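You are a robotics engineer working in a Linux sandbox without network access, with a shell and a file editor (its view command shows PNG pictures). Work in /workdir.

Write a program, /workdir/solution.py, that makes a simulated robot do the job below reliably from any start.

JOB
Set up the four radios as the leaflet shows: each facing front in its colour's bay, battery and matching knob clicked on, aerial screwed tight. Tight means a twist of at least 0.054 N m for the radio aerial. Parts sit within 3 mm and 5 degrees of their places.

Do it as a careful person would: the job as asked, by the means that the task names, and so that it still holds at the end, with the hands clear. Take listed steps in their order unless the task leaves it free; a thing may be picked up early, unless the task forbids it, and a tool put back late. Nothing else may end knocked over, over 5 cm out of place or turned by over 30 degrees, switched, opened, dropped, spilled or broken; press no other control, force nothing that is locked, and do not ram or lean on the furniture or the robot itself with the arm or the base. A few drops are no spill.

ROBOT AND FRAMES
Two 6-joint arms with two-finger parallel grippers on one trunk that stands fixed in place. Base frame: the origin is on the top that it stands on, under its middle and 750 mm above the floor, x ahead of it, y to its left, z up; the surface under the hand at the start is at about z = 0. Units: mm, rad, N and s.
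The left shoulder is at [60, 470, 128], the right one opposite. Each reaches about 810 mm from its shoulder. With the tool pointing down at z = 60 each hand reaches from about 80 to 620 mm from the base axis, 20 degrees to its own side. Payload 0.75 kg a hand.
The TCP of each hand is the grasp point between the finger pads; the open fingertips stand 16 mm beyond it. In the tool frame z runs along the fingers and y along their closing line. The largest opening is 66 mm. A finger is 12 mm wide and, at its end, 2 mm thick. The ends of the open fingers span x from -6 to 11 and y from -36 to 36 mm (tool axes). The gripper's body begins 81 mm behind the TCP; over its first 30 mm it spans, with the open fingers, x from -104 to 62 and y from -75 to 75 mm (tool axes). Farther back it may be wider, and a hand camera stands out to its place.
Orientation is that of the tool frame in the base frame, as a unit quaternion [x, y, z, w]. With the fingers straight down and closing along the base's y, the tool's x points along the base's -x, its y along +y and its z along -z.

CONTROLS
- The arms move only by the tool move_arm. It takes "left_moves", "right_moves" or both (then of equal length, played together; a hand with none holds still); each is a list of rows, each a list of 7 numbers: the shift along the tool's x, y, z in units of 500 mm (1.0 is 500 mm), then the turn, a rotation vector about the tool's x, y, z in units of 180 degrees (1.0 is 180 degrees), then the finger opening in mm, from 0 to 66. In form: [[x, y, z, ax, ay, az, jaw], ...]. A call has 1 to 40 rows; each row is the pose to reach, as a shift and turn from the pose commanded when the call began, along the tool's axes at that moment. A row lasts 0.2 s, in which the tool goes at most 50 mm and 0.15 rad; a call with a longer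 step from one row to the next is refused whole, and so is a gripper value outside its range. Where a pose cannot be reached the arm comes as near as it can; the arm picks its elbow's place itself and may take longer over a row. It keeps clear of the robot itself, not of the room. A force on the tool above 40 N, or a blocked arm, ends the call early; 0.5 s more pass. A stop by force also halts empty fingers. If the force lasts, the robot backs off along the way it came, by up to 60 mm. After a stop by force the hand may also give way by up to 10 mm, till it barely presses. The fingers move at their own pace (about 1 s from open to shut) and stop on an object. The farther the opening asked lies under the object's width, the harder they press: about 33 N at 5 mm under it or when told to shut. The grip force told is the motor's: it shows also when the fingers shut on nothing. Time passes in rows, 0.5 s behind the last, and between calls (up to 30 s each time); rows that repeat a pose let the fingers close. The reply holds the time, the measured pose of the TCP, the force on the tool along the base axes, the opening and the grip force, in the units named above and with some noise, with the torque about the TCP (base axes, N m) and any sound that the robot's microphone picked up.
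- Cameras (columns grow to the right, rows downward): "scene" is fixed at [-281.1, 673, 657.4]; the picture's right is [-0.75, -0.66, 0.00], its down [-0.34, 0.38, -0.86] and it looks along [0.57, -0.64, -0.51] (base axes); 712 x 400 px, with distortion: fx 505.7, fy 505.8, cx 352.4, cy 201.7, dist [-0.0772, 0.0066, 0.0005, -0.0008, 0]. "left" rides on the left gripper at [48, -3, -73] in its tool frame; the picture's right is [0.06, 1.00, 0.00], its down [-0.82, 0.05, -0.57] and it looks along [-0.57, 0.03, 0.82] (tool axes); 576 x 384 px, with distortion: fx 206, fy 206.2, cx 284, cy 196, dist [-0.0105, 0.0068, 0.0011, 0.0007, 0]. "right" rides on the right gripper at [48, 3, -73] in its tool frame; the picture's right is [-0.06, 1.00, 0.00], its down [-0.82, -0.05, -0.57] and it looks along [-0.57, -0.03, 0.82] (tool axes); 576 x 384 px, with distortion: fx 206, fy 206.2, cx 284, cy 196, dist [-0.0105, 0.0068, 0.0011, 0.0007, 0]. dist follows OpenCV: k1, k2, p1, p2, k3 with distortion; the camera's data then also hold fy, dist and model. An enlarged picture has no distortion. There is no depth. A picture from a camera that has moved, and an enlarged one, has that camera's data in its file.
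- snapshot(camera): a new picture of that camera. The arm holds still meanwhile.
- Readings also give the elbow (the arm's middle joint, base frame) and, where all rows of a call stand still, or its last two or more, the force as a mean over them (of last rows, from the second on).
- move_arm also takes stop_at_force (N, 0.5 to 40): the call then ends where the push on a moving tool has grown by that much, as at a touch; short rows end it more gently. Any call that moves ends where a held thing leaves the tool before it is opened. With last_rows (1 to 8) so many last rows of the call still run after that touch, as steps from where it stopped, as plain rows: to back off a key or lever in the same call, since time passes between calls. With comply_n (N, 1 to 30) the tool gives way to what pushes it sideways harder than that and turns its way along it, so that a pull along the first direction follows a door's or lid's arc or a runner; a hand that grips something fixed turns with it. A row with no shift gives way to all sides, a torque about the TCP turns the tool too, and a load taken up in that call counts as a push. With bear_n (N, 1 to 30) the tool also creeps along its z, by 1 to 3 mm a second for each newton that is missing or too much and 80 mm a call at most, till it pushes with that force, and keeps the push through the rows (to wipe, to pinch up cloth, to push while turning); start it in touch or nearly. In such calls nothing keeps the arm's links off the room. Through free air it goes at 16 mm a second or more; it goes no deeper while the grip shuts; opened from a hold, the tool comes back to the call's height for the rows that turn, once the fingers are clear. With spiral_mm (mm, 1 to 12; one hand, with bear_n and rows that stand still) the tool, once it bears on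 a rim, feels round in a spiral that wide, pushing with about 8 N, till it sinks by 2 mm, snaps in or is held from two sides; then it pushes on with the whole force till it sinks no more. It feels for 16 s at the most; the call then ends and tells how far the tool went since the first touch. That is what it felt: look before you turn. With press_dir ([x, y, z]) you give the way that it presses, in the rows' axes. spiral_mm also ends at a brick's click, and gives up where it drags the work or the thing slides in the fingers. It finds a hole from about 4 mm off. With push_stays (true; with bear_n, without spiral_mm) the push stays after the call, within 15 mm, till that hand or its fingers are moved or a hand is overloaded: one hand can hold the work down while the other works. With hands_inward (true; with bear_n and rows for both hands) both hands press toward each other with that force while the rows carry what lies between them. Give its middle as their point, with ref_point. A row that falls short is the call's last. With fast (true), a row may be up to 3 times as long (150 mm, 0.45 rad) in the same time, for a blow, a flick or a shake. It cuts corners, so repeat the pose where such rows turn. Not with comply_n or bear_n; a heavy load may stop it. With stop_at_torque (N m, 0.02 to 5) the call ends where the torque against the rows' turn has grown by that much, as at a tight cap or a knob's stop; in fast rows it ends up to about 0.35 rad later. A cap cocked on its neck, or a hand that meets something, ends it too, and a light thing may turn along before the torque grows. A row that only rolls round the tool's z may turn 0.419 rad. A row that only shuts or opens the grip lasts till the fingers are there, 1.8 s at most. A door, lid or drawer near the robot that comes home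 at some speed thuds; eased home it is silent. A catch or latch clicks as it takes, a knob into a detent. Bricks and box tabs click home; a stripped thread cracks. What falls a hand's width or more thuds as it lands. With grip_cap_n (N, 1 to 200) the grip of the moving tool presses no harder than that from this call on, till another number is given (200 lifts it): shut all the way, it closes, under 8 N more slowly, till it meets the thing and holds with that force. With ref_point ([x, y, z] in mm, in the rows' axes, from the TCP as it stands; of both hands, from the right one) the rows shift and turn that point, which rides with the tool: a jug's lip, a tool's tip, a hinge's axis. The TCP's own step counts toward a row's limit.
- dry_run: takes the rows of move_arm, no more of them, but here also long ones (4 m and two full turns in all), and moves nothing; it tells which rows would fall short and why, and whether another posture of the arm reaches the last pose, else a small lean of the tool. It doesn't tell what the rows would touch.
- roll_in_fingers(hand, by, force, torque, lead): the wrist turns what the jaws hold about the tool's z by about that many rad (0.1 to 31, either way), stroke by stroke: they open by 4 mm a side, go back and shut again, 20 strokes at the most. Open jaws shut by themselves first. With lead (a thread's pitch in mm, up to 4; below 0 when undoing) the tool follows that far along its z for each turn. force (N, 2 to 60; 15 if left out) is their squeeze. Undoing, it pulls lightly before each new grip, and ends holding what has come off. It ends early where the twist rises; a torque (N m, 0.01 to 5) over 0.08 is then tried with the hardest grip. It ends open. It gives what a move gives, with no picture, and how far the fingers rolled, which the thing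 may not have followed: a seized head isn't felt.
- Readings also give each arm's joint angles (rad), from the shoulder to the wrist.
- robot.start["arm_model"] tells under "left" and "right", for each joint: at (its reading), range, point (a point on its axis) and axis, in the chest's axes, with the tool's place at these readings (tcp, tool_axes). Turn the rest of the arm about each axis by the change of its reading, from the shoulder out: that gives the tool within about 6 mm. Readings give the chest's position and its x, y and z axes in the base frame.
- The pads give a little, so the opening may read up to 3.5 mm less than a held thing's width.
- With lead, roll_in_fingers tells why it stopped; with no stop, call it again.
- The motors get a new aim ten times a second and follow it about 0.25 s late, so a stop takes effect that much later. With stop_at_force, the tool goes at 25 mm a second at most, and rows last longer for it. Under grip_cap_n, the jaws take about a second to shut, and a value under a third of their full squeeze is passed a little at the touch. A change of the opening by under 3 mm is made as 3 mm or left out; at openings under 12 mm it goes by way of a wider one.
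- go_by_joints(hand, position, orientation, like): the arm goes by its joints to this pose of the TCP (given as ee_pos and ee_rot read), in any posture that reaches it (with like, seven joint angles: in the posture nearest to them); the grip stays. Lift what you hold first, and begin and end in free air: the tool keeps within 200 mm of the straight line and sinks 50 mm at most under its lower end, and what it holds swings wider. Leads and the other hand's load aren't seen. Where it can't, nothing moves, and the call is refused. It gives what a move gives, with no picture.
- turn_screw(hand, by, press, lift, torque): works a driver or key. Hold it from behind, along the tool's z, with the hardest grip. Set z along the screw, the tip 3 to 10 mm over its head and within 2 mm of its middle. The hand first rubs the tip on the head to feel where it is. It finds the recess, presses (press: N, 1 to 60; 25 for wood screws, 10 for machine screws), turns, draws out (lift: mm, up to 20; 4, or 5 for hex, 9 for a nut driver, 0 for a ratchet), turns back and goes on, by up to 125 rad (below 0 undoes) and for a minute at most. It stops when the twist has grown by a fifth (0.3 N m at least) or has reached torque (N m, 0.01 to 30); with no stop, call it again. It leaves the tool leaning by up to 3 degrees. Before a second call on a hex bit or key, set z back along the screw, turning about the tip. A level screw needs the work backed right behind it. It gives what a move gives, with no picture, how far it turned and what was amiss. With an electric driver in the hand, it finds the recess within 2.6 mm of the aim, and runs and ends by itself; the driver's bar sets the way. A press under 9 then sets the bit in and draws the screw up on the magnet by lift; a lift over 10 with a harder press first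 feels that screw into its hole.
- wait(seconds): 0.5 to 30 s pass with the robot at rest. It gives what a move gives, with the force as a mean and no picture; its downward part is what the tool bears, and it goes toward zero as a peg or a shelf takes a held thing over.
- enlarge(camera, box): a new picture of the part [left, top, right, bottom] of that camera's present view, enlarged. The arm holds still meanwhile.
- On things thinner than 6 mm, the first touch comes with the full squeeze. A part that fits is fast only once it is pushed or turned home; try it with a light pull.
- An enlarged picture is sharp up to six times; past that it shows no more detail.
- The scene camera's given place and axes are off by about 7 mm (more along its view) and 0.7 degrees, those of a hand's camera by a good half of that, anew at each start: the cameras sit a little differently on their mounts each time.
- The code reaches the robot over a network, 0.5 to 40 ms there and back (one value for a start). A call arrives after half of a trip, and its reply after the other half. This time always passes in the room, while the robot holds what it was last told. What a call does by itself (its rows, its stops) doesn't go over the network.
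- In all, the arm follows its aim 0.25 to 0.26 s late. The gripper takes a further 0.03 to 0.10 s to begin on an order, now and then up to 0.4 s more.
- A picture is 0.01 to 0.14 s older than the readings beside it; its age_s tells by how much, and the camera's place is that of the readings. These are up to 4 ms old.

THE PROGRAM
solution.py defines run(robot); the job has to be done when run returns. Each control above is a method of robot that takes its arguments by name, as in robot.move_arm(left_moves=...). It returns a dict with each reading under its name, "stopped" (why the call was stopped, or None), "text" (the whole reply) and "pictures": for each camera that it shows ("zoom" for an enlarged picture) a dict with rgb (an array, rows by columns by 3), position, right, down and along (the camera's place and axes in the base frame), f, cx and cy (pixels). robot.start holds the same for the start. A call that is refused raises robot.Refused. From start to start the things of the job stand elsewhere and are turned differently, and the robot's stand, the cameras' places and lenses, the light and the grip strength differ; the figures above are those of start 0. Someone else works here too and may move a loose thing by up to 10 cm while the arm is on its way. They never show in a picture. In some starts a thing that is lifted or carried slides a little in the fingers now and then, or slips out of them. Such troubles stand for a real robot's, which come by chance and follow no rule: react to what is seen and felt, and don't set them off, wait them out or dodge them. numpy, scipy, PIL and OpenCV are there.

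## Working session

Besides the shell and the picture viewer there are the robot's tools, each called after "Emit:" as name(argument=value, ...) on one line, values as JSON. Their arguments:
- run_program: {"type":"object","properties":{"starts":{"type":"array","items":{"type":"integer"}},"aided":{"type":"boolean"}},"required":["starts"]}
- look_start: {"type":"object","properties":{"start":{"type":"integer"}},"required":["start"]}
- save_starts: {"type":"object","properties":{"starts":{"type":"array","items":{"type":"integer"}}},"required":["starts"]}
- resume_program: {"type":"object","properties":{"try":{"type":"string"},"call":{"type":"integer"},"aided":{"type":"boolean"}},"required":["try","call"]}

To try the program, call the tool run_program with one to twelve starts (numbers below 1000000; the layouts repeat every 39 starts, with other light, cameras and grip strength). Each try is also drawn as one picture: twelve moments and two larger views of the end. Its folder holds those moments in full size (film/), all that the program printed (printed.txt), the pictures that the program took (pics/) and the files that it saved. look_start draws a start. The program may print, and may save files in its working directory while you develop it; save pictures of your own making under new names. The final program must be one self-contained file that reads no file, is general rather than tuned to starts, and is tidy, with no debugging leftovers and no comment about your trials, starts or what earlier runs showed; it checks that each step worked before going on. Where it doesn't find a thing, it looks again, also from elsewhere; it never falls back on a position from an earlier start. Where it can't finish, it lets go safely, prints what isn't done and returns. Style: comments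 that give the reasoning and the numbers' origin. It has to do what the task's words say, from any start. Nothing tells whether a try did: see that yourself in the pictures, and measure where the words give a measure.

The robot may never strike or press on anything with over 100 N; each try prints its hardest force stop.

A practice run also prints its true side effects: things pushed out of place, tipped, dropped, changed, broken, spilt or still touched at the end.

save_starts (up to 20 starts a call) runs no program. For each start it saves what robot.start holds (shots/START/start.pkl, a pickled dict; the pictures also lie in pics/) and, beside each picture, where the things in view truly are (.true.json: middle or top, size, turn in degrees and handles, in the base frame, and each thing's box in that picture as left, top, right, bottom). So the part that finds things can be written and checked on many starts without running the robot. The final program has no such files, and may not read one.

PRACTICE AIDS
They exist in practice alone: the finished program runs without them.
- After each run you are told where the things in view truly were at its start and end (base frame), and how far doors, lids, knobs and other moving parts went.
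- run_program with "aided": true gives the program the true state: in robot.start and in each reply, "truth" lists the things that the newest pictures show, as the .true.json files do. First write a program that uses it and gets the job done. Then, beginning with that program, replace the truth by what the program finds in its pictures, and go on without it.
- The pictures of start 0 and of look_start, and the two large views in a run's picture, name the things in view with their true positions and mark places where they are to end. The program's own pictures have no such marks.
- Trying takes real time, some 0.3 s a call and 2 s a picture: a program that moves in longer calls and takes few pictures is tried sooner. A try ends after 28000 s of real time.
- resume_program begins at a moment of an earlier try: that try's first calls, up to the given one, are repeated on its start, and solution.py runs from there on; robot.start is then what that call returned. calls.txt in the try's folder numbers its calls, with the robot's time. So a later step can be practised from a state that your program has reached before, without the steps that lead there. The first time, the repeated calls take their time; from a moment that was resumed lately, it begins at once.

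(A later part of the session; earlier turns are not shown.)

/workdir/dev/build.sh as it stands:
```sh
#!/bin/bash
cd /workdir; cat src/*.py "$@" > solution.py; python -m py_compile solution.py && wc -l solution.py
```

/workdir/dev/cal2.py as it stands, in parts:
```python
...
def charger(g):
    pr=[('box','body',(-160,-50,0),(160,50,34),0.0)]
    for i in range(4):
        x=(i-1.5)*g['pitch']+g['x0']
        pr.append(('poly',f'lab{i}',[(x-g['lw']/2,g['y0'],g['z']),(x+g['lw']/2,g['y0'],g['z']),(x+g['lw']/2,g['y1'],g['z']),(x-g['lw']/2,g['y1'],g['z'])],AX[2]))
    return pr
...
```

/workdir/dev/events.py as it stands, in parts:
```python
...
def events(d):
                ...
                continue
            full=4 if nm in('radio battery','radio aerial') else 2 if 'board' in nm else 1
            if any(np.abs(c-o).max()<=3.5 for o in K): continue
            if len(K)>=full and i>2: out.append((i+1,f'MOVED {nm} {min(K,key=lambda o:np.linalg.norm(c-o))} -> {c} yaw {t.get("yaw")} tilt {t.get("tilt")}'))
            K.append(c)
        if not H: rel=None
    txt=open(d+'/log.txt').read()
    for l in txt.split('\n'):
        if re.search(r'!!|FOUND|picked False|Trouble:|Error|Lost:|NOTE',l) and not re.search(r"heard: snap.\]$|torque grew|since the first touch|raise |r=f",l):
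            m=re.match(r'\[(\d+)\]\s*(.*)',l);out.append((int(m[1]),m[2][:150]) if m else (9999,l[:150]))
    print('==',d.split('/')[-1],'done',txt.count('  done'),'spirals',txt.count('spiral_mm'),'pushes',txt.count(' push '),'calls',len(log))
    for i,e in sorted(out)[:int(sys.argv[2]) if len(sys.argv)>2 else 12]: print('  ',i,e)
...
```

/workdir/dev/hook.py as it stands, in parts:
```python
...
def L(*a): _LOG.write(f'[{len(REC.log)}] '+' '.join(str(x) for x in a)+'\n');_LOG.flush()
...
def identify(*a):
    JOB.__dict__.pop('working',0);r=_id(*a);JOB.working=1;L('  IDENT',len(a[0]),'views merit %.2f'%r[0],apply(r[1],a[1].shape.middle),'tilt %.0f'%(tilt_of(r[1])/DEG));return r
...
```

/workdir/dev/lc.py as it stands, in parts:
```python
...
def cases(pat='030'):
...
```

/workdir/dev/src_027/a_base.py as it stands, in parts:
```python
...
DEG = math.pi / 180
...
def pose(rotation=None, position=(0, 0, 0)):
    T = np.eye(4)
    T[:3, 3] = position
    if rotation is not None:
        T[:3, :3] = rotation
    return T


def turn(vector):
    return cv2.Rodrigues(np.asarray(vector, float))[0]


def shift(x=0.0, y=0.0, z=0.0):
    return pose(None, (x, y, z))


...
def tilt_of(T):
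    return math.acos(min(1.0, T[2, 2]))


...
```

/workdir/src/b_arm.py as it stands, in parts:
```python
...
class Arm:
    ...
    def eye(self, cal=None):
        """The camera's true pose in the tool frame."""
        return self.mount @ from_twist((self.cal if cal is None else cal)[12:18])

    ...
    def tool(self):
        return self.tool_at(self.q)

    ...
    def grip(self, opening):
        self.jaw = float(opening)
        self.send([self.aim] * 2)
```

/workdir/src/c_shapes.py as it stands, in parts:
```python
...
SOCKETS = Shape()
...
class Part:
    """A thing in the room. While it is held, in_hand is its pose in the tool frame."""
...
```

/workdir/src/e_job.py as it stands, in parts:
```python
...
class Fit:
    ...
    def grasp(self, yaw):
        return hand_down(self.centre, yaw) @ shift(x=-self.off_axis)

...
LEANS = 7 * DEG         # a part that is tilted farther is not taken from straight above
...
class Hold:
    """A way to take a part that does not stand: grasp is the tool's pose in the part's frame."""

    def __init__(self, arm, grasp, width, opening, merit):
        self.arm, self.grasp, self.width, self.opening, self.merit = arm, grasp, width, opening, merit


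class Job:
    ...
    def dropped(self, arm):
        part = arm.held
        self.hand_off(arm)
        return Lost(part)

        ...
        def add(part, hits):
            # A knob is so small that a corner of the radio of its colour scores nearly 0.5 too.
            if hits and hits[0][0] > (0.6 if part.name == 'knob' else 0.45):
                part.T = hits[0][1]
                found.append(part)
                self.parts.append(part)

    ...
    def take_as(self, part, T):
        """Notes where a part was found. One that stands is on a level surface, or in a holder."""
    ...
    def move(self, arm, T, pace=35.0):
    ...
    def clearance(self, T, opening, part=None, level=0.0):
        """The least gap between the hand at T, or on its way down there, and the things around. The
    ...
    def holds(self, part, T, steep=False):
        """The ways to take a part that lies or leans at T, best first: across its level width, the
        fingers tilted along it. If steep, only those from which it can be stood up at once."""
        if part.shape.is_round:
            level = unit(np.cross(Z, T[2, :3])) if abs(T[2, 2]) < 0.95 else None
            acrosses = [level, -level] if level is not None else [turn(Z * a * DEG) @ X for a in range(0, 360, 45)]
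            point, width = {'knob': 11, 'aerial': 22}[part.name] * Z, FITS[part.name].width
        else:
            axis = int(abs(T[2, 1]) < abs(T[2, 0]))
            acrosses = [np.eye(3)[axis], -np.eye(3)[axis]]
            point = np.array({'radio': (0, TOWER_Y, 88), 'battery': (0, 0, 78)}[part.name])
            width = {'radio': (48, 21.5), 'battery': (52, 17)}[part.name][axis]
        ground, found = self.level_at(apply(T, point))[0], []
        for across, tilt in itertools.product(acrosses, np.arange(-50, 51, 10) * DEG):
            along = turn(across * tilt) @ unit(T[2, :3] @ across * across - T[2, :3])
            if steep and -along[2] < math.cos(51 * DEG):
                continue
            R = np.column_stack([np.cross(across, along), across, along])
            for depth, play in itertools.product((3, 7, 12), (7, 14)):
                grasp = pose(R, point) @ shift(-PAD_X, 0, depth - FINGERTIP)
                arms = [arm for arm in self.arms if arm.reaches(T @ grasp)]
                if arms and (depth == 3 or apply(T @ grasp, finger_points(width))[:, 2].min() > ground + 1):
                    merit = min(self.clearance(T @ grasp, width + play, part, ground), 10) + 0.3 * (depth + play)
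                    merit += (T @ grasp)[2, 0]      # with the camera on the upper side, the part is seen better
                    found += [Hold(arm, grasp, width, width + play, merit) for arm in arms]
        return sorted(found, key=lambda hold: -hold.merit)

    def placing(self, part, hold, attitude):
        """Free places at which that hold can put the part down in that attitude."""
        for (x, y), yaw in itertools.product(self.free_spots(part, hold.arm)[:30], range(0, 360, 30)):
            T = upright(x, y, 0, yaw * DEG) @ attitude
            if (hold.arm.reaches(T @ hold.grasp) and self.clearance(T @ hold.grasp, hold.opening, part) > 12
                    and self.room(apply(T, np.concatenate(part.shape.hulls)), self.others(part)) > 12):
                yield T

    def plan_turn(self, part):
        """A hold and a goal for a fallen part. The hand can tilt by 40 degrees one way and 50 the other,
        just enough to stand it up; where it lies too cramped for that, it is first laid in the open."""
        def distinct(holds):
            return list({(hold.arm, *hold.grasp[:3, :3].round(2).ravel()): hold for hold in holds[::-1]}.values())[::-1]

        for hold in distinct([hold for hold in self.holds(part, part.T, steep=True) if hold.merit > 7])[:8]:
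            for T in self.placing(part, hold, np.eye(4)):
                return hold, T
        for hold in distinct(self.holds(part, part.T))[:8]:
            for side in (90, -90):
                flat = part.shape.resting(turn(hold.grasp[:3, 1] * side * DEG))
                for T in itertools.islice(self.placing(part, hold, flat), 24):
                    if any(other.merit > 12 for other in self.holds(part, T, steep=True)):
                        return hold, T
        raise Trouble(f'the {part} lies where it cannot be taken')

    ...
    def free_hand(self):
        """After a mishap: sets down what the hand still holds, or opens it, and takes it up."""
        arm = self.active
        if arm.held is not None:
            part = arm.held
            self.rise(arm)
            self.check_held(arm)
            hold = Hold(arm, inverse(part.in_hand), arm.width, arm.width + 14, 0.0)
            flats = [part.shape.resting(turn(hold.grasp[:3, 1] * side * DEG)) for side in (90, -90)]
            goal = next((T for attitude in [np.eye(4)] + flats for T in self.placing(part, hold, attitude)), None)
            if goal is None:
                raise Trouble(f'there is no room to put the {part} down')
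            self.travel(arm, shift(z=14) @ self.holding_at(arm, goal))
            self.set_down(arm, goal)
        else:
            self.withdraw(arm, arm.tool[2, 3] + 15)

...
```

```bash
cd /workdir/dev; cat > ly4.py <<'E'
from lc import *
import time
for k,(name,job,part,far,near,t) in enumerate(cases()):
    if k%2!=int(sys.argv[1]) or not near: continue
    job.parts=[p for p in job.parts if p.T[2,3]>-100];job.fixtures+=[Part('holders',SOCKETS,T=b.T) for b in job.parts if b.name=='board']
    m,T=identify(near,part,shift(*np.array(t['centre'])-part.shape.middle),job.parts)
    job.take_as(part,T)
    if tilt_of(part.T)<LEANS: print(name,part.name,'stands',part.T[:3,3],part.buried);continue
    t0=time.time();out=[]
    try:
      for _ in range(3):
        h,G=job.plan_turn(part)
        out.append('%s m%.0f o%.0f pick z%s x%.1f -> %s tilt %.0f z%s'%(h.arm.side[0],h.merit,h.opening,(part.T@h.grasp)[:3,2].round(1),(part.T@h.grasp)[2,0],G[:2,3].round(),tilt_of(G)/DEG,(G@h.grasp)[:3,2].round(1)))
        part.T=G
        if tilt_of(G)<LEANS: break
    except Trouble as e: out.append(str(e))
    print(name,part.name,'%.2f'%m,t['centre'],t['tilt'],' || '.join(out),'%.0fs'%(time.time()-t0),flush=True)
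E
export OMP_NUM_THREADS=1 OPENBLAS_NUM_THREADS=1; (timeout 570 python ly4.py 0 > /tmp/o0 2>&1 & timeout 570 python ly4.py 1 > /tmp/o1 2>&1; wait); sort -k2,2 /tmp/o0 /tmp/o1 | tr -s ' '
```

```text
2.0 aerial 1.00 [101.0, -250.0, 7.0] 90 r m16 o28 pick z[ 0.6 0.1 -0.8] x0.6 -> [ 325. -165.] tilt 0 z[ 0.7 -0.4 -0.6] 2s
3.1 aerial 0.97 [100.0, -181.0, 7.0] 90 r m17 o28 pick z[ 0.4 0.5 -0.8] x0.6 -> [175. -90.] tilt 0 z[ 0.4 -0.7 -0.6] 2s
4.0 aerial 0.93 [179.0, -172.0, 7.0] 90 r m11 o21 pick z[ 0.6 0.3 -0.8] x0.6 -> [ 116. -207.] tilt 90 z[-0.3 0.6 -0.8] || r m14 o28 pick z[ 0.3 -0.6 -0.8] x-0.6 -> [100. -75.] tilt 0 z[-0.4 -0.7 -0.6] 5s
6.0 aerial 0.96 [136.0, 17.0, 7.0] 90 r m15 o28 pick z[ 0.2 0.1 -1. ] x-0.2 -> [172. -59.] tilt 90 z[-0.1 -0.1 -1. ] || r m16 o28 pick z[ 0.6 0.3 -0.8] x0.6 -> [145. -75.] tilt 0 z[-0.4 0.7 -0.6] 4s
8.0 aerial 0.96 [281.0, -325.0, 16.0] 90 r m15 o28 pick z[ 0.3 0.1 -0.9] x0.3 -> [ 161. -150.] tilt 90 z[-0.3 -0. -0.9] || r m16 o28 pick z[ 0.6 0. -0.8] x0.6 -> [ 130. -150.] tilt 0 z[-0.4 0.7 -0.6] 5s
9.0 aerial 0.99 [153.0, -75.0, 7.0] 90 r m7 o28 pick z[-0.6 -0.2 -0.8] x-0.6 -> [130. -90.] tilt 0 z[ 0.7 0.4 -0.6] 1s
1.4 battery 0.79 [30.0, 201.0, 9.0] 90 l m14 o66 pick z[ 0.8 0.1 -0.6] x-0.8 -> [100. 105.] tilt 0 z[-0.3 0.6 -0.7] 1s
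2.3 battery 0.83 [291.0, 317.0, 58.0] 40 l m8 o66 pick z[-0.7 -0. -0.8] x0.6 -> [100. 120.] tilt 0 z[ 0. -0. -1.] 2s
3.4 battery 0.89 [109.0, 235.0, 9.0] 90 l m16 o66 pick z[ 0.6 -0.3 -0.8] x0.6 -> [130. 105.] tilt 0 z[-0.7 0.4 -0.6] 1s
4.2 battery 0.73 [305.0, 324.0, 44.0] 102 l m18 o31 pick z[ 0. -0.2 -1. ] x-0.2 -> [ 84. 105.] tilt 90 z[ 0.4 0. -0.9] || l m17 o31 pick z[-0.6 0. -0.8] x0.6 -> [130. 105.] tilt 0 z[-0.7 0.4 -0.6] 3s
4.3 battery 0.88 [167.0, -208.0, 14.0] 82 r m9 o59 pick z[ 0.1 -0.1 -1. ] x0.0 -> [ 100. -256.] tilt 90 z[ 0. -0.1 -1. ] || r m16 o66 pick z[ 0. -0.6 -0.8] x0.6 -> [ 100. -210.] tilt 0 z[-0.4 0.7 -0.6] 3s
8.4 battery stands [287.65 254.21 9. ] 13.5
9.3 battery 0.88 [154.0, 217.0, 9.0] 90 l m3 o66 pick z[-0.1 -0.6 -0.8] x0.6 -> [123. 65.] tilt 90 z[ 0.3 -0.5 -0.8] || l m16 o66 pick z[ 0.3 -0.6 -0.8] x0.6 -> [100. 105.] tilt 0 z[-0.4 0.7 -0.6] 6s
1.2 knob 0.93 [157.0, 183.0, 8.0] 88 l m10 o30 pick z[-0.6 -0.1 -0.8] x-0.6 -> [115. 105.] tilt 0 z[ 0.6 -0.4 -0.7] 1s
1.3 knob 0.82 [134.0, 157.0, 8.0] 88 r m16 o30 pick z[-0.3 0.4 -0.9] x0.5 -> [111. -82.] tilt 90 z[-0.3 -0.5 -0.8] || r m8 o30 pick z[-0.4 -0.7 -0.6] x-0.8 -> [ 115. -255.] tilt 0 z[-0. -0.6 -0.8] 13s
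2.2 knob 0.81 [128.0, 83.0, 8.0] 90 l m11 o30 pick z[-0.3 -0.4 -0.9] x-0.5 -> [108. 315.] tilt 90 z[-0.5 -0. -0.9] || l m16 o30 pick z[ 0.6 0. -0.8] x0.6 -> [100. 120.] tilt 0 z[-0.8 -0. -0.6] 5s
3.2 knob stands [ 135.83 -246.11 0. ] 0.0
3.3 knob 1.07 [113.0, 214.0, 9.0] 180 l m17 o30 pick z[ 0. 0.6 -0.8] x0.6 -> [171. 98.] tilt 90 z[ 0.4 0.7 -0.7] || l m12 o30 pick z[-0.3 -0.6 -0.8] x0.6 -> [175. 105.] tilt 0 z[ 0.7 -0.4 -0.6] 8s
4.1 knob 0.87 [169.0, 243.0, 8.0] 90 r m11 o24 pick z[-0. 0.6 -0.8] x0.6 -> [ 100. -180.] tilt 0 z[ 0.7 -0.4 -0.6] 2s
6.2 knob stands [109.67 98.98 34. ] 0.0
6.3 knob 1.05 [152.0, -133.0, 9.0] 180 r m16 o30 pick z[ 0.6 -0. -0.8] x0.6 -> [138. -94.] tilt 90 z[ 0.7 0.4 -0.6] || r m14 o30 pick z[-0.7 -0.4 -0.6] x-0.8 -> [160. -75.] tilt 0 z[ 0.6 0.3 -0.8] 11s
8.2 knob 0.68 [63.0, -16.0, 9.0] 90 l m-21 o24 pick z[-0. -0. -1.] x-0.0 -> [250. 128.] tilt 90 z[ 0. 0. -1.] || l m9 o30 pick z[ 0. 0.8 -0.6] x-0.8 -> [250. 120.] tilt 0 z[ 0.6 -0.3 -0.8] 11s
8.3 knob stands [ 226.42 -132.1 0. ] 0.0
9.2 knob 0.87 [123.0, 233.0, 8.0] 88 l m10 o30 pick z[-0.7 -0.2 -0.6] x-0.8 -> [130. 90.] tilt 0 z[-0.5 -0.3 -0.8] 4s
1.6 radio 0.87 [83.0, -183.0, 20.0] 90 r m8 o62 pick z[-0.2 -0.7 -0.6] x0.8 -> [ 100. -255.] tilt 0 z[ 0.3 -0.6 -0.8] 1s
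2.5 radio 0.86 [177.0, -198.0, 21.0] 89 r m7 o55 pick z[-0.1 0.6 -0.8] x0.6 -> [ 145. -150.] tilt 0 z[ 0.8 -0. -0.6] 1s
3.6 radio stands [ 99.78 -266.42 0. ] 0.0
4.4 radio 0.93 [60.0, 241.0, 20.0] 90 l m17 o62 pick z[ 0.6 0.1 -0.8] x0.6 -> [130. 105.] tilt 0 z[ 0.7 -0.4 -0.6] 1s
6.6 radio 0.88 [184.0, -268.0, 29.0] 90 r m12 o62 pick z[ 0.3 0.2 -0.9] x-0.2 -> [ 88. -44.] tilt 90 z[-0.1 0.2 -1. ] || r m17 o62 pick z[-0.3 0.6 -0.8] x0.6 -> [115. -90.] tilt 0 z[ 0.7 0.4 -0.6] 7s
8.6 radio 0.94 [131.0, -265.0, 27.0] 94 r m18 o36 pick z[-0.2 -0.6 -0.8] x0.6 -> [ 47. -165.] tilt 90 z[ 0.7 0. -0.7] || r m18 o36 pick z[-0.6 0. -0.8] x0.6 -> [ 100. -165.] tilt 0 z[ 0.8 0. -0.6] 6s
9.5 radio 0.85 [70.0, -178.0, 20.0] 90 r m17 o62 pick z[ 0.6 0.3 -0.8] x0.6 -> [ 100. -210.] tilt 0 z[ 0.7 -0.4 -0.6] 1s
```

```bash
cd /workdir; cat > dev/ed.py <<'E'
class Ed:
    def __init__(s,f): s.f='/workdir/'+f;s.s=open(s.f).read()
    def __enter__(s): return s
    def __exit__(s,t,*a):
        if t is None: open(s.f,'w').write(s.s)
    def rep(s,a,b,n=1):
        assert s.s.count(a)==n,(s.s.count(a),a)
        s.s=s.s.replace(a,b)
    def span(s,a,b,new):
        i=s.s.index(a);j=s.s.index(b,i) if b else len(s.s);s.s=s.s[:i]+new+s.s[j:]
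E
cd dev; python - <<'E'
from ed import Ed
with Ed('src/e_job.py') as e:
    e.rep("""    def __init__(self, arm, grasp, width, opening, merit):
        self.arm, self.grasp, self.width, self.opening, self.merit = arm, grasp, width, opening, merit
""","""    def __init__(self, arm, grasp, width, opening, gap=0.0, merit=0.0):
        self.arm, self.grasp, self.width, self.opening = arm, grasp, width, opening
        self.gap, self.merit = gap, merit
""")
    e.span("                    merit = min(self.clearance(T @ grasp, width + play","        return sorted(found, key=lambda hold","""                    gap = self.clearance(T @ grasp, width + play, part, ground)
                    # With the camera on the upper side, the part is seen better.
                    merit = min(gap, 10) + 0.25 * (depth + play) + (T @ grasp)[2, 0]
                    found += [Hold(arm, grasp, width, width + play, gap, merit) for arm in arms]
""")
    e.span("        def distinct(holds):","            for T in self.placing(part, hold, np.eye(4))","""        def best(holds, gap):
            distinct = {}
            for hold in holds:
                if hold.gap > gap:
                    distinct.setdefault((hold.arm, *hold.grasp[:3, :3].round(2).ravel()), hold)
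            return list(distinct.values())[:8]

        for hold in best(self.holds(part, part.T, steep=True), 5):
""")
    e.rep("distinct(self.holds(part, part.T))[:8]","best(self.holds(part, part.T), -3)")
    e.rep("if any(other.merit > 12 for other in self.holds(part, T, steep=True)):","if best(self.holds(part, T, steep=True), 9):")
    e.rep("arm.width + 14, 0.0)","arm.width + 14)")
with Ed('dev/events.py') as e:
    e.rep("FOUND|picked","FOUND|MISHAP|TURN|IDENT|DROP|picked")
    e.rep("m[2][:150]","re.sub(' +',' ',m[2])[:170]")
E
cd ..; cat > dev/x13.py <<'E'
_pick=Job.pick;_DROPPED=set();_RNG=None
def _pk2(s,arm,part,grasp):
    global _RNG
    if _RNG is None: _RNG=np.random.default_rng(int(abs(s.charger.T[0,3])*10))
    r=_pick(s,arm,part,grasp)
    if r and id(part) not in _DROPPED:
        _DROPPED.add(id(part))
        if _RNG.random()<dict(radio=.25,knob=.25,battery=.5,aerial=.5)[part.name]:
            a=_RNG.uniform(0,6.28);tilt=dict(radio=14,knob=25).get(part.name,1)
            s.move(arm,shift(*_RNG.normal(size=2)*2,45)@arm.tool@pose(turn(tilt*DEG*np.array([math.cos(a),math.sin(a),0]))))
            L('DROP',part);arm.grip(66);raise s.dropped(arm)
    return r
Job.pick=_pk2
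E
dev/build.sh dev/hook.py dev/x13.py
```

```text
2095 solution.py
```

Emit:
run_program(starts=[1,3,4,9], aided=true)

```text
start 1: the program ran to its end; ended at 951 s after 495 calls; force stops 0; side effects: crew radios battery3 is still touched; picture: runs/031_start1/film.png
truly, at the start (base frame, mm): radio charger middle [240.0, -57.0, 17.0], turned -97.0 degrees; red crew radio middle [367.0, -422.0, 63.0], turned -90.0 degrees; yellow crew radio middle [356.0, 320.0, 63.0], turned -88.0 degrees; green crew radio middle [367.0, -302.0, 63.0], turned -90.0 degrees; blue crew radio middle [360.0, 200.0, 63.0], turned -88.0 degrees; radio battery middle [297.0, -422.0, 55.0], turned -90.0 degrees; red channel knob middle [219.0, 300.0, 18.0], turned 28.0 degrees; radio aerial middle [223.0, -394.0, 40.0], turned -90.0 degrees; radio battery middle [286.0, 317.0, 55.0], turned -88.0 degrees; yellow channel knob middle [217.0, 167.0, 18.0], turned -88.0 degrees; radio aerial middle [212.0, 343.0, 40.0], turned -88.0 degrees; radio battery middle [297.0, -302.0, 55.0], turned -90.0 degrees; green channel knob middle [223.0, -450.0, 18.0], turned -90.0 degrees; radio battery middle [290.0, 197.0, 55.0], turned -88.0 degrees; radio aerial middle [215.0, 223.0, 40.0], turned -88.0 degrees; pen cap middle [619.0, -353.0, 102.0], turned 27.0 degrees
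truly, at the end (base frame, mm): radio charger middle [240.0, -57.0, 17.0], turned -97.0 degrees; red crew radio middle [268.0, 57.0, 66.0], turned -97.0 degrees; yellow crew radio middle [319.0, 341.0, 66.0], turned -93.0 degrees; green crew radio middle [249.0, -98.0, 66.0], turned -98.0 degrees; blue crew radio middle [239.0, -176.0, 66.0], turned -97.0 degrees; radio battery middle [296.0, -422.0, 55.0], turned -90.0 degrees; red channel knob middle [219.0, 300.0, 18.0], turned 28.0 degrees; radio aerial middle [223.0, -394.0, 40.0], turned -90.0 degrees; radio battery middle [280.0, 317.0, 56.0], turned -88.0 degrees; yellow channel knob middle [217.0, 167.0, 18.0], turned -88.0 degrees; radio aerial middle [212.0, 343.0, 40.0], turned -88.0 degrees; radio battery middle [99.0, -240.0, 11.0], turned 28.0 degrees; green channel knob middle [223.0, -450.0, 18.0], turned -90.0 degrees; radio battery middle [290.0, 197.0, 55.0], turned -88.0 degrees; blue channel knob middle [223.0, -330.0, 18.0], turned -90.0 degrees; radio aerial middle [215.0, 223.0, 40.0], turned -88.0 degrees
the yellow radio was not found
the right arm was stopped on its way
the right arm was stopped on its way
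the right arm was stopped on its way
Not done: yellow radio, red radio's battery, yellow radio's battery, green radio's battery, blue radio's battery, red radio's knob, yellow radio's knob, green radio's knob, blue radio's knob, red radio's aerial, yellow radio's aerial, green radio's aerial, blue radio's aerial

start 3: the program ran to its end; ended at 2365 s after 1514 calls; force stops 0; side effects: none; picture: runs/031_start3/film.png
truly, at the start (base frame, mm): radio charger middle [303.0, 9.0, 17.0], turned -90.0 degrees; red crew radio middle [343.0, -384.0, 63.0], turned -20.0 degrees; yellow crew radio middle [367.0, 372.0, 63.0], turned -90.0 degrees; green crew radio middle [335.0, -249.0, 63.0], turned 81.0 degrees; blue crew radio middle [352.0, 232.0, 63.0], turned 163.0 degrees; radio battery middle [283.0, -367.0, 55.0], turned -94.0 degrees; red channel knob middle [228.0, 328.0, 18.0], turned 12.0 degrees; radio aerial middle [211.0, -334.0, 40.0], turned -94.0 degrees; radio battery middle [297.0, 372.0, 55.0], turned -90.0 degrees; yellow channel knob middle [223.0, 224.0, 18.0], turned -90.0 degrees; radio battery middle [290.0, -247.0, 55.0], turned -94.0 degrees; green channel knob middle [207.0, -390.0, 18.0], turned -94.0 degrees; radio aerial middle [219.0, -214.0, 40.0], turned -94.0 degrees; radio battery middle [297.0, 252.0, 55.0], turned -90.0 degrees; blue channel knob middle [215.0, -270.0, 18.0], turned -94.0 degrees; radio aerial middle [223.0, 280.0, 40.0], turned -90.0 degrees
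truly, at the end (base frame, mm): radio charger middle [303.0, 9.0, 17.0], turned -90.0 degrees; red crew radio middle [318.0, 126.0, 66.0], turned -89.0 degrees; yellow crew radio middle [317.0, 47.0, 66.0], turned -90.0 degrees; green crew radio middle [318.0, -30.0, 66.0], turned -90.0 degrees; blue crew radio middle [317.0, -108.0, 66.0], turned -89.0 degrees; radio battery middle [329.0, -108.0, 64.0], turned -90.0 degrees; red channel knob middle [309.0, 112.0, 119.0], turned 44.0 degrees; radio aerial middle [308.0, -96.0, 141.0], turned -31.0 degrees; radio battery middle [329.0, 126.0, 64.0], turned -89.0 degrees; yellow channel knob middle [308.0, 34.0, 119.0], turned -26.0 degrees; radio aerial middle [308.0, 138.0, 141.0], turned 26.0 degrees; radio battery middle [329.0, -30.0, 64.0], turned -90.0 degrees; green channel knob middle [309.0, -44.0, 119.0], turned -122.0 degrees; radio aerial middle [309.0, -18.0, 141.0], turned 19.0 degrees; radio battery middle [328.0, 47.0, 64.0], turned -90.0 degrees; blue channel knob middle [308.0, -122.0, 119.0], turned -102.0 degrees
the left arm was stopped on its way
Not done: yellow radio's aerial

start 4: the program ran to its end; ended at 2345 s after 1470 calls; force stops 0; side effects: none; picture: runs/031_start4/film.png
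truly, at the start (base frame, mm): radio charger middle [260.0, -6.0, 17.0], turned -109.0 degrees; red crew radio middle [367.0, -372.0, 63.0], turned -90.0 degrees; yellow crew radio middle [374.0, 371.0, 63.0], turned -87.0 degrees; green crew radio middle [367.0, -252.0, 63.0], turned -90.0 degrees; blue crew radio middle [379.0, 251.0, 63.0], turned -87.0 degrees; radio battery middle [297.0, -372.0, 55.0], turned -90.0 degrees; red channel knob middle [231.0, 337.0, 18.0], turned -87.0 degrees; radio aerial middle [223.0, -344.0, 40.0], turned -90.0 degrees; radio battery middle [303.0, 368.0, 55.0], turned -87.0 degrees; yellow channel knob middle [251.0, 218.0, 18.0], turned -118.0 degrees; radio aerial middle [228.0, 393.0, 40.0], turned -87.0 degrees; radio battery middle [297.0, -252.0, 55.0], turned -90.0 degrees; green channel knob middle [223.0, -400.0, 18.0], turned -90.0 degrees; radio aerial middle [223.0, -224.0, 40.0], turned -90.0 degrees; radio battery middle [309.0, 248.0, 55.0], turned -87.0 degrees; blue channel knob middle [223.0, -280.0, 18.0], turned -90.0 degrees
truly, at the end (base frame, mm): radio charger middle [260.0, -7.0, 17.0], turned -109.0 degrees; red crew radio middle [311.0, 100.0, 66.0], turned -108.0 degrees; yellow crew radio middle [286.0, 26.0, 66.0], turned -109.0 degrees; green crew radio middle [261.0, -48.0, 66.0], turned -108.0 degrees; blue crew radio middle [235.0, -122.0, 66.0], turned -109.0 degrees; radio battery middle [246.0, -126.0, 64.0], turned -109.0 degrees; red channel knob middle [299.0, 90.0, 119.0], turned -88.0 degrees; radio aerial middle [231.0, -108.0, 141.0], turned -132.0 degrees; radio battery middle [322.0, 96.0, 64.0], turned -108.0 degrees; yellow channel knob middle [273.0, 16.0, 119.0],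 turned -77.0 degrees; radio aerial middle [307.0, 114.0, 141.0], turned -70.0 degrees; radio battery middle [271.0, -51.0, 64.0], turned -108.0 degrees; green channel knob middle [248.0, -58.0, 119.0], turned 149.0 degrees; radio aerial middle [256.0, -33.0, 141.0], turned -165.0 degrees; radio battery middle [297.0, 22.0, 64.0], turned -109.0 degrees; blue channel knob middle [222.0, -132.0, 119.0], turned -154.0 degrees
All four radios are set up.

start 9: the program ran to its end; ended at 3705 s after 1859 calls; force stops 0; side effects: none; picture: runs/031_start9/film.png
truly, at the start (base frame, mm): radio charger middle [255.0, -67.0, 17.0], turned -90.0 degrees; red crew radio middle [367.0, -422.0, 63.0], turned -90.0 degrees; yellow crew radio middle [367.0, 322.0, 63.0], turned -90.0 degrees; green crew radio middle [367.0, -302.0, 63.0], turned -90.0 degrees; blue crew radio middle [361.0, 194.0, 63.0], turned -4.0 degrees; radio battery middle [297.0, -422.0, 55.0], turned -90.0 degrees; red channel knob middle [223.0, 294.0, 18.0], turned -90.0 degrees; radio aerial middle [223.0, -394.0, 40.0], turned -90.0 degrees; radio battery middle [297.0, 322.0, 55.0], turned -90.0 degrees; yellow channel knob middle [228.0, 159.0, 18.0], turned -2.0 degrees; radio aerial middle [223.0, 350.0, 40.0], turned -90.0 degrees; radio battery middle [297.0, -302.0, 55.0], turned -90.0 degrees; green channel knob middle [223.0, -450.0, 18.0], turned -90.0 degrees; radio aerial middle [223.0, -274.0, 40.0], turned -90.0 degrees; radio battery middle [297.0, 202.0, 55.0], turned -90.0 degrees; blue channel knob middle [223.0, -330.0, 18.0], turned -90.0 degrees
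truly, at the end (base frame, mm): radio charger middle [256.0, -67.0, 17.0], turned -90.0 degrees; red crew radio middle [270.0, 50.0, 66.0], turned -90.0 degrees; yellow crew radio middle [270.0, -27.0, 66.0], turned -89.0 degrees; green crew radio middle [270.0, -106.0, 66.0], turned -89.0 degrees; blue crew radio middle [270.0, -184.0, 66.0], turned -89.0 degrees; radio battery middle [281.0, -183.0, 64.0], turned -88.0 degrees; red channel knob middle [261.0, 37.0, 119.0], turned 5.0 degrees; radio aerial middle [260.0, -171.0, 141.0], turned -114.0 degrees; radio battery middle [296.0, 262.0, 60.0], turned -90.0 degrees; yellow channel knob middle [261.0, -41.0, 119.0], turned 13.0 degrees; radio aerial middle [148.0, 403.0, 7.0], turned -50.0 degrees; radio battery middle [281.0, -105.0, 64.0], turned -90.0 degrees; green channel knob middle [223.0, -450.0, 18.0], turned -90.0 degrees; radio aerial middle [260.0, -93.0, 141.0], turned -131.0 degrees; radio battery middle [297.0, 198.0, 57.0], turned -90.0 degrees; blue channel knob middle [223.0, -330.0, 18.0], turned -90.0 degrees
the left arm was stopped on its way
the left arm was stopped on its way
the left arm was stopped on its way
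the left arm was stopped on its way
the left arm was stopped on its way
Not done: red radio's battery, yellow radio's battery, green radio's knob, blue radio's knob, red radio's aerial
```

```bash
cd /workdir; for d in runs/031_*; do echo == $d; cat $d/printed.txt; grep -E "DROP|IDENT|FOUND|TURN|MISHAP|felt|Error|force on" $d/log.txt | tr -s ' ' | cut -c1-170 | head -60; done
```

```text
== runs/031_start1
the yellow radio was not found
the right arm was stopped on its way
the right arm was stopped on its way
the right arm was stopped on its way
Not done: yellow radio, red radio's battery, yellow radio's battery, green radio's battery, blue radio's battery, red radio's knob, yellow radio's knob, green radio's knob, blue radio's knob, red radio's aerial, yellow radio's aerial, green radio's aerial, blue radio's aerial
[151] DROP yellow radio
[152] MISHAP the yellow radio is not where it was __init__ dropped
[175] IDENT 3 views merit 0.30 [320.9 340.4 45.7] tilt 87
[185] IDENT 4 views merit 0.32 [313.6 346. 74.7] tilt 2
[200] IDENT 4 views merit 0.24 [300.9 322.1 52.5] tilt 3
[218] IDENT 4 views merit 0.35 [306.9 348.2 60.5] tilt 5
[282] MISHAP the yellow radio was not found find g
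[285] MISHAP the yellow radio was not found install _install
[301] DROP blue radio
[302] MISHAP the blue radio is not where it was __init__ dropped
[323] IDENT 4 views merit 0.88 [373. 190.5 64.2] tilt 0
[323] FOUND AGAIN blue radio [373.2 190.5 62.2] tilt 0 yaw -88 buried 0.0
[406] DROP battery
[407] MISHAP the battery is not where it was __init__ dropped
[432] IDENT 3 views merit 0.95 [ 345.2 -310.6 25.5] tilt 97
[432] FOUND AGAIN battery [ 345.2 -310.6 25.5] tilt 97 yaw -107 buried 0.0
[432] TURN battery right merit 15.6 open 66 pick z [ 3.2 -1.3 -9.4] x up 0.34 goal [ 123. -294.8 8.5] tilt 90 z [-2.3 4. -8.9]
[462] felt tip [ 123.4 -294.7 10.7] F [ -2.5 -12.2 23. ]
[466] TURN battery right merit 14.9 open 66 pick z [ 3.2 -5.6 -7.7] x up 0.64 goal [ 100. -255. 0.] tilt 0 z [-3.8 6.6 -6.4]
[483] MISHAP the right arm was stopped on its way move turn_up
[485] MISHAP the right arm was stopped on its way move rise
[487] MISHAP the right arm was stopped on its way move rise
[489] MISHAP the right arm was stopped on its way move rise
[491] MISHAP the right arm was stopped on its way move rise
[493] MISHAP the right arm was stopped on its way move rise
[495] MISHAP the right arm was stopped on its way move rise
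== runs/031_start3
the left arm was stopped on its way
Not done: yellow radio's aerial
[70] DROP red radio
[71] MISHAP the red radio is not where it was __init__ dropped
[94] IDENT 3 views merit 0.30 [ 324.9 -374.8 40.9] tilt 89
[104] IDENT 4 views merit 0.87 [ 332.4 -375. 66. ] tilt 0
[104] FOUND AGAIN red radio [ 332.8 -375.1 62.2] tilt 0 yaw -19 buried 0.0
[437] DROP battery
[438] MISHAP the battery is not where it was __init__ dropped
[459] IDENT 4 views merit 0.74 [298.6 371.9 59.1] tilt 0
[459] FOUND AGAIN battery [298.7 371.7 55. ] tilt 0 yaw -90 buried 13.5
[601] DROP blue knob
[602] MISHAP the blue knob is not where it was __init__ dropped
[624] IDENT 4 views merit 0.83 [ 192.8 -233.6 21.6] tilt 86
[624] FOUND AGAIN blue knob [ 192.8 -233.6 21.6] tilt 86 yaw -163 buried 0.0
[624] TURN blue knob right merit 12.8 open 23.5 pick z [-1.8 6.2 -7.7] x up 0.64 goal [175. -90. 0.] tilt 0 z [-3.5 6.3 -6.9]
[638] felt tip [ 192.8 -233.3 13.7] F [-2.4 -2.2 11.6]
[654] felt tip [176. -88.4 2.6] F [-0.7 -9.1 19.6]
[662] MISHAP the blue knob is not where it was __init__ pick
[684] IDENT 4 views merit 0.95 [223.8 -45.9 11. ] tilt 0
[684] FOUND AGAIN blue knob [223.8 -45.9 8.5] tilt 0 yaw -180 buried 0.0
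[737] DROP red knob
[738] MISHAP the red knob is not where it was __init__ dropped
[760] IDENT 4 views merit 0.97 [231.9 334.6 21.4] tilt 0
[760] FOUND AGAIN red knob [231.9 334.5 17.5] tilt 0 yaw 0 buried 0.0
[860] DROP aerial
[861] MISHAP the aerial is not where it was __init__ dropped
[883] IDENT 4 views merit 0.95 [ 264. -191.8 18.8] tilt 90
[883] FOUND AGAIN aerial [ 264. -191.8 18.8] tilt 90 yaw -12 buried 0.0
[883] TURN aerial right merit 15.2 open 28 pick z [ 0. -0. -10.] x up -0.00 goal [ 175. -121. 7.] tilt 90 z [ 0. -0. -10.]
[898] felt tip [ 262.3 -202. 11.3] F [-1.3 -2. 10.7]
[915] TURN aerial right merit 14.9 open 28 pick z [ 0. -6.4 -7.7] x up 0.64 goal [175. -90. 0.] tilt 0 z [-3.8 6.6 -6.4]
[931] felt tip [171.3 -99.8 3. ] F [ 0. 5. 10.4]
[947] felt tip [175.4 -87.2 2.3] F [-1.4 -6.1 14.6]
[1032] DROP aerial
[1033] MISHAP the aerial is not where it was __init__ dropped
[1062] IDENT 4 views merit 0.95 [ 204.8 -357.5 25.4] tilt 110
[1062] FOUND AGAIN aerial [ 204.8 -357.5 25.4] tilt 110 yaw 155 buried 0.0
[1062] TURN aerial right merit 12.5 open 28 pick z [-1.4 -3.1 -9.4] x up 0.34 goal [159.9 -62.9 7. ] tilt 90 z [ 3.1 -5.6 -7.7]
[1090] felt tip [160. -63.8 10.7] F [-1.8 -2.2 13.2]
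[1094] TURN aerial right merit 13.6 open 28 pick z [-3.1 5.6 -7.7] x up -0.64 goal [175. -90. 0.] tilt 0 z [ 6.7 3.7 -6.4]
[1110] felt tip [171.1 -74.5 7.9] F [-3.5 -4.7 9.1]
[1125] felt tip [175.6 -87.9 2.7] F [-1.3 -3.2 11.3]
[1207] DROP aerial
[1208] MISHAP the aerial is not where it was __init__ dropped
[1237] IDENT 4 views merit 0.48 [218.5 364.7 12.7] tilt 90
[1251] IDENT 4 views merit 0.37 [224.3 385.7 31.5] tilt 78
[1267] IDENT 4 views merit 0.30 [299.3 376.3 7.5] tilt 109
[1293] IDENT 4 views merit 0.94 [222.6 366.2 25.4] tilt 107
[1293] FOUND AGAIN aerial [222.6 366.2 25.4] tilt 107 yaw 175 buried 0.0
[1293] TURN aerial left merit 16.8 open 28 pick z [-0.3 -3.4 -9.4] x up 0.34 goal [159.1 93.4 7. ] tilt 90 z [ 3.1 5.2 -8. ]
[1320] felt tip [158.7 94.1 14.8] F [-2.2 2.9 12.1]
[1324] TURN aerial left merit 14.9 open 28 pick z [-3.3 -5.5 -7.7] x up 0.64 goal [175. 120. 0.] tilt 0 z [-3.9 -6.6 -6.4]
[1341] felt tip [177.7 106.1 4.7] F [-1.1 5.2 9.1]
[1356] felt tip [175.8 117.8 3.4] F [-1.9 3.2 14.4]
[1437] DROP aerial
[1438] MISHAP the aerial is not where it was __init__ dropped
[1467] IDENT 4 views merit 0.41 [295.4 161.2 17.3] tilt 178
[1477] IDENT 2 views merit 0.91 [144.1 391.8 8.7] tilt 90
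[1477] FOUND AGAIN aerial [144.1 391.8 8.7] tilt 90 yaw 127 buried 0.0
[1477] TURN aerial left merit 2.4 open 28 pick z [-5.1 -3.9 -7.7] x up 0.64 goal [159.5 93.1 7. ] tilt 90 z [ 3.2 5.5 -7.7]
[1481] MISHAP the left arm was stopped on its way move travel
== runs/031_start4
All four radios are set up.
[101] MISHAP the red radio is not where it was __init__ dropped
[119] IDENT 2 views merit 0.91 [140.3 62.5 54. ] tilt 0
[119] FOUND AGAIN red radio [140.3 62.7 53.2] tilt 0 yaw -88 buried 0.0
[213] MISHAP the yellow radio is not where it was __init__ dropped
[236] IDENT 3 views merit 0.91 [373.9 370.8 63.3] tilt 0
[236] FOUND AGAIN yellow radio [374. 370.7 62.2] tilt 0 yaw -87 buried 0.0
[498] DROP battery
[499] MISHAP the battery is not where it was __init__ dropped
[524] IDENT 4 views merit 1.00 [278.2 324.9 27. ] tilt 91
[524] FOUND AGAIN battery [278.2 324.9 27. ] tilt 91 yaw -175 buried 0.0
[524] TURN battery left merit 6.7 open 66 pick z [ 3.5 -1.4 -9.3] x up -0.16 goal [122. 65.2 8.5] tilt 90 z [-0.8 -1.4 -9.9]
[556] TURN battery left merit 13.6 open 66 pick z [-3.2 -5.6 -7.7] x up -0.64 goal [145. 105. 0.] tilt 0 z [ 6.6 -3.8 -6.4]
[586] felt tip [146.3 104. 0.9] F [-0.3 4.6 11.4]
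[656] DROP green knob
[657] MISHAP the green knob is not where it was __init__ dropped
[678] IDENT 4 views merit 1.06 [ 244.7 -418.5 20.9] tilt 87
[678] FOUND AGAIN green knob [ 244.7 -418.5 20.9] tilt 87 yaw 77 buried 0.0
[678] TURN green knob right merit 15.9 open 30.5 pick z [-6.3 1.4 -7.7] x up 0.64 goal [ 115. -195. 0.] tilt 0 z [ 3.6 -6.4 -6.8]
[692] felt tip [ 246.4 -418.3 12.1] F [ 2.4 -1.2 10.6]
[708] felt tip [ 114.9 -194.5 0.5] F [-3.4 2.9 19.6]
[716] MISHAP the green knob is not where it was __init__ pick
[738] IDENT 4 views merit 0.94 [ 15. -210.4 8.9] tilt 1
[738] FOUND AGAIN green knob [ 15.1 -210.4 8.5] tilt 0 yaw 180 buried 0.0
[832] DROP red knob
[833] MISHAP the red knob is not where it was __init__ dropped
[855] IDENT 4 views merit 0.96 [155.8 357.6 9.3] tilt 0
[855] FOUND AGAIN red knob [155.8 357.7 8.5] tilt 0 yaw 0 buried 0.0
[866] MISHAP the red knob is not where it was __init__ pick
[888] IDENT 4 views merit 0.96 [155.7 357.6 9.7] tilt 0
[888] FOUND AGAIN red knob [155.8 357.6 8.5] tilt 0 yaw 0 buried 0.0
[900] MISHAP the red knob is not where it was __init__ pick
[922] IDENT 4 views merit 0.95 [155.7 357.7 9.3] tilt 0
[922] FOUND AGAIN red knob [155.7 357.7 8.5] tilt 0 yaw 0 buried 0.0
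[936] MISHAP the red knob is not where it was __init__ dropped
[957] IDENT 4 views merit 0.35 [265. 97.4 36.1] tilt 67
[966] IDENT 4 views merit 0.35 [279.5 129.5 36.2] tilt 71
[984] IDENT 4 views merit 0.39 [263.8 98.4 35.3] tilt 109
[993] IDENT 4 views merit 0.38 [279.2 129.4 36.7] tilt 71
[1002] IDENT 4 views merit 0.65 [331.6 117.9 74.2] tilt 78
[1061] IDENT 3 views merit 1.06 [ 51.2 -63. 8.7] tilt 87
[1061] FOUND AGAIN red knob [ 51.2 -63. 8.7] tilt 87 yaw -75 buried 0.0
[1061] TURN red knob right merit 13.6 open 30.5 pick z [-6.2 -1.7 -7.7] x up -0.64 goal [ 115. -195. 0.] tilt 0 z [ 6.4 -3.7 -6.8]
[1076] felt tip [ 50. -62.6 5.4] F [ 1.4 -0.2 6.5]
[1091] felt tip [ 115.1 -194.3 -1.4] F [-0.9 -3.2 13.2]
== runs/031_start9
the left arm was stopped on its way
the left arm was stopped on its way
the left arm was stopped on its way
the left arm was stopped on its way
the left arm was stopped on its way
Not done: red radio's battery, yellow radio's battery, green radio's knob, blue radio's knob, red radio's aerial
[113] MISHAP the green radio is not where it was __init__ dropped
[140] IDENT 4 views merit 0.87 [ 371.3 -305.8 64. ] tilt 0
[140] FOUND AGAIN green radio [ 371.5 -305.8 62.2] tilt 0 yaw -91 buried 0.0
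[252] MISHAP the blue radio is not where it was __init__ dropped
[288] IDENT 4 views merit 0.91 [372.6 192.2 62.8] tilt 0
[288] FOUND AGAIN blue radio [372.6 192.3 62.2] tilt 0 yaw -4 buried 0.0
[373] DROP battery
[374] MISHAP the battery is not where it was __init__ dropped
[395] IDENT 4 views merit 0.56 [ 304.5 -150.9 45.5] tilt 3
[404] IDENT 4 views merit 0.52 [ 304.5 -170.1 62.7] tilt 94
[415] IDENT 3 views merit 0.96 [ 264.5 -335.4 35.1] tilt 102
[415] FOUND AGAIN battery [ 264.5 -335.4 35.1] tilt 102 yaw -36 buried 0.0
[415] TURN battery right merit 10.7 open 66 pick z [-5.2 -4.2 -7.5] x up -0.63 goal [ 154.8 -203. 8.5] tilt 90 z [-6.9 4. -6.1]
[445] felt tip [ 154.9 -202.5 10.4] F [ 3.3 -8.7 19.2]
[449] TURN battery right merit 14.9 open 66 pick z [ 5.6 -3.2 -7.7] x up 0.64 goal [115. -90. 0.] tilt 0 z [ 6.6 3.8 -6.4]
[478] felt tip [115.9 -87.9 0.9] F [-0.9 -2.4 10.4]
[594] DROP battery
[595] MISHAP the battery is not where it was __init__ dropped
[616] IDENT 4 views merit 0.51 [306.4 252.6 60.4] tilt 4
[629] IDENT 4 views merit 0.35 [187.2 383.9 36.6] tilt 3
[638] IDENT 4 views merit 0.40 [306.9 260.5 62.5] tilt 7
[656] IDENT 4 views merit 0.39 [307.6 249.5 49.9] tilt 100
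[669] IDENT 4 views merit 0.42 [263.8 388. 33.7] tilt 5
[682] IDENT 4 views merit 0.60 [315.6 392.1 23.7] tilt 93
[698] IDENT 2 views merit 0.56 [304.9 11.5 22.4] tilt 172
[709] IDENT 3 views merit 0.60 [303.4 -32.6 34.3] tilt 1
[714] IDENT 2 views merit 0.48 [297.8 10.4 66.8] tilt 93
[736] IDENT 4 views merit 0.34 [234.9 389.9 20.1] tilt 88
[745] IDENT 4 views merit 0.24 [141.2 394.9 66. ] tilt 168
[757] IDENT 4 views merit 0.23 [-59.5 259.6 38.3] tilt 24
[768] MISHAP the left arm was stopped on its way move travel
[771] MISHAP the left arm was stopped on its way move withdraw
[774] MISHAP the left arm was stopped on its way move withdraw
[777] MISHAP the left arm was stopped on its way move withdraw
[780] MISHAP the left arm was stopped on its way move withdraw
[783] MISHAP the left arm was stopped on its way move withdraw
[786] MISHAP the battery is not where it was __init__ pick
[808] IDENT 4 views merit 0.69 [306.3 229.6 68.4] tilt 61
[814] IDENT 3 views merit 0.40 [305.8 51.1 37.6] tilt 3
[823] IDENT 4 views merit 0.43 [305.9 253.2 59.9] tilt 7
[838] IDENT 2 views merit 0.53 [305.4 -3.9 32.2] tilt 0
[847] IDENT 4 views merit 0.50 [306. 197.4 60.3] tilt 5
[858] IDENT 3 views merit 0.62 [303.3 -33.1 33.9] tilt 1
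[877] IDENT 4 views merit 0.70 [306.3 229.7 68.3] tilt 61
[886] IDENT 4 views merit 0.68 [306.7 265. 85.8] tilt 117
[899] IDENT 4 views merit 0.47 [274.6 391.7 18.9] tilt 83
[909] MISHAP the left arm was stopped on its way move travel
[912] MISHAP the left arm was stopped on its way move withdraw
[915] MISHAP the left arm was stopped on its way move withdraw
[918] MISHAP the left arm was stopped on its way move withdraw
[921] MISHAP the left arm was stopped on its way move withdraw
[924] MISHAP the left arm was stopped on its way move withdraw
[926] MISHAP the left arm was stopped on its way move rest
[929] MISHAP the left arm was stopped on its way move withdraw
[932] MISHAP the left arm was stopped on its way move withdraw
[935] MISHAP the left arm was stopped on its way move withdraw
[938] MISHAP the left arm was stopped on its way move withdraw
[941] MISHAP the left arm was stopped on its way move withdraw
[944] MISHAP the left arm was stopped on its way move withdraw
[946] MISHAP the left arm was stopped on its way move rest
```

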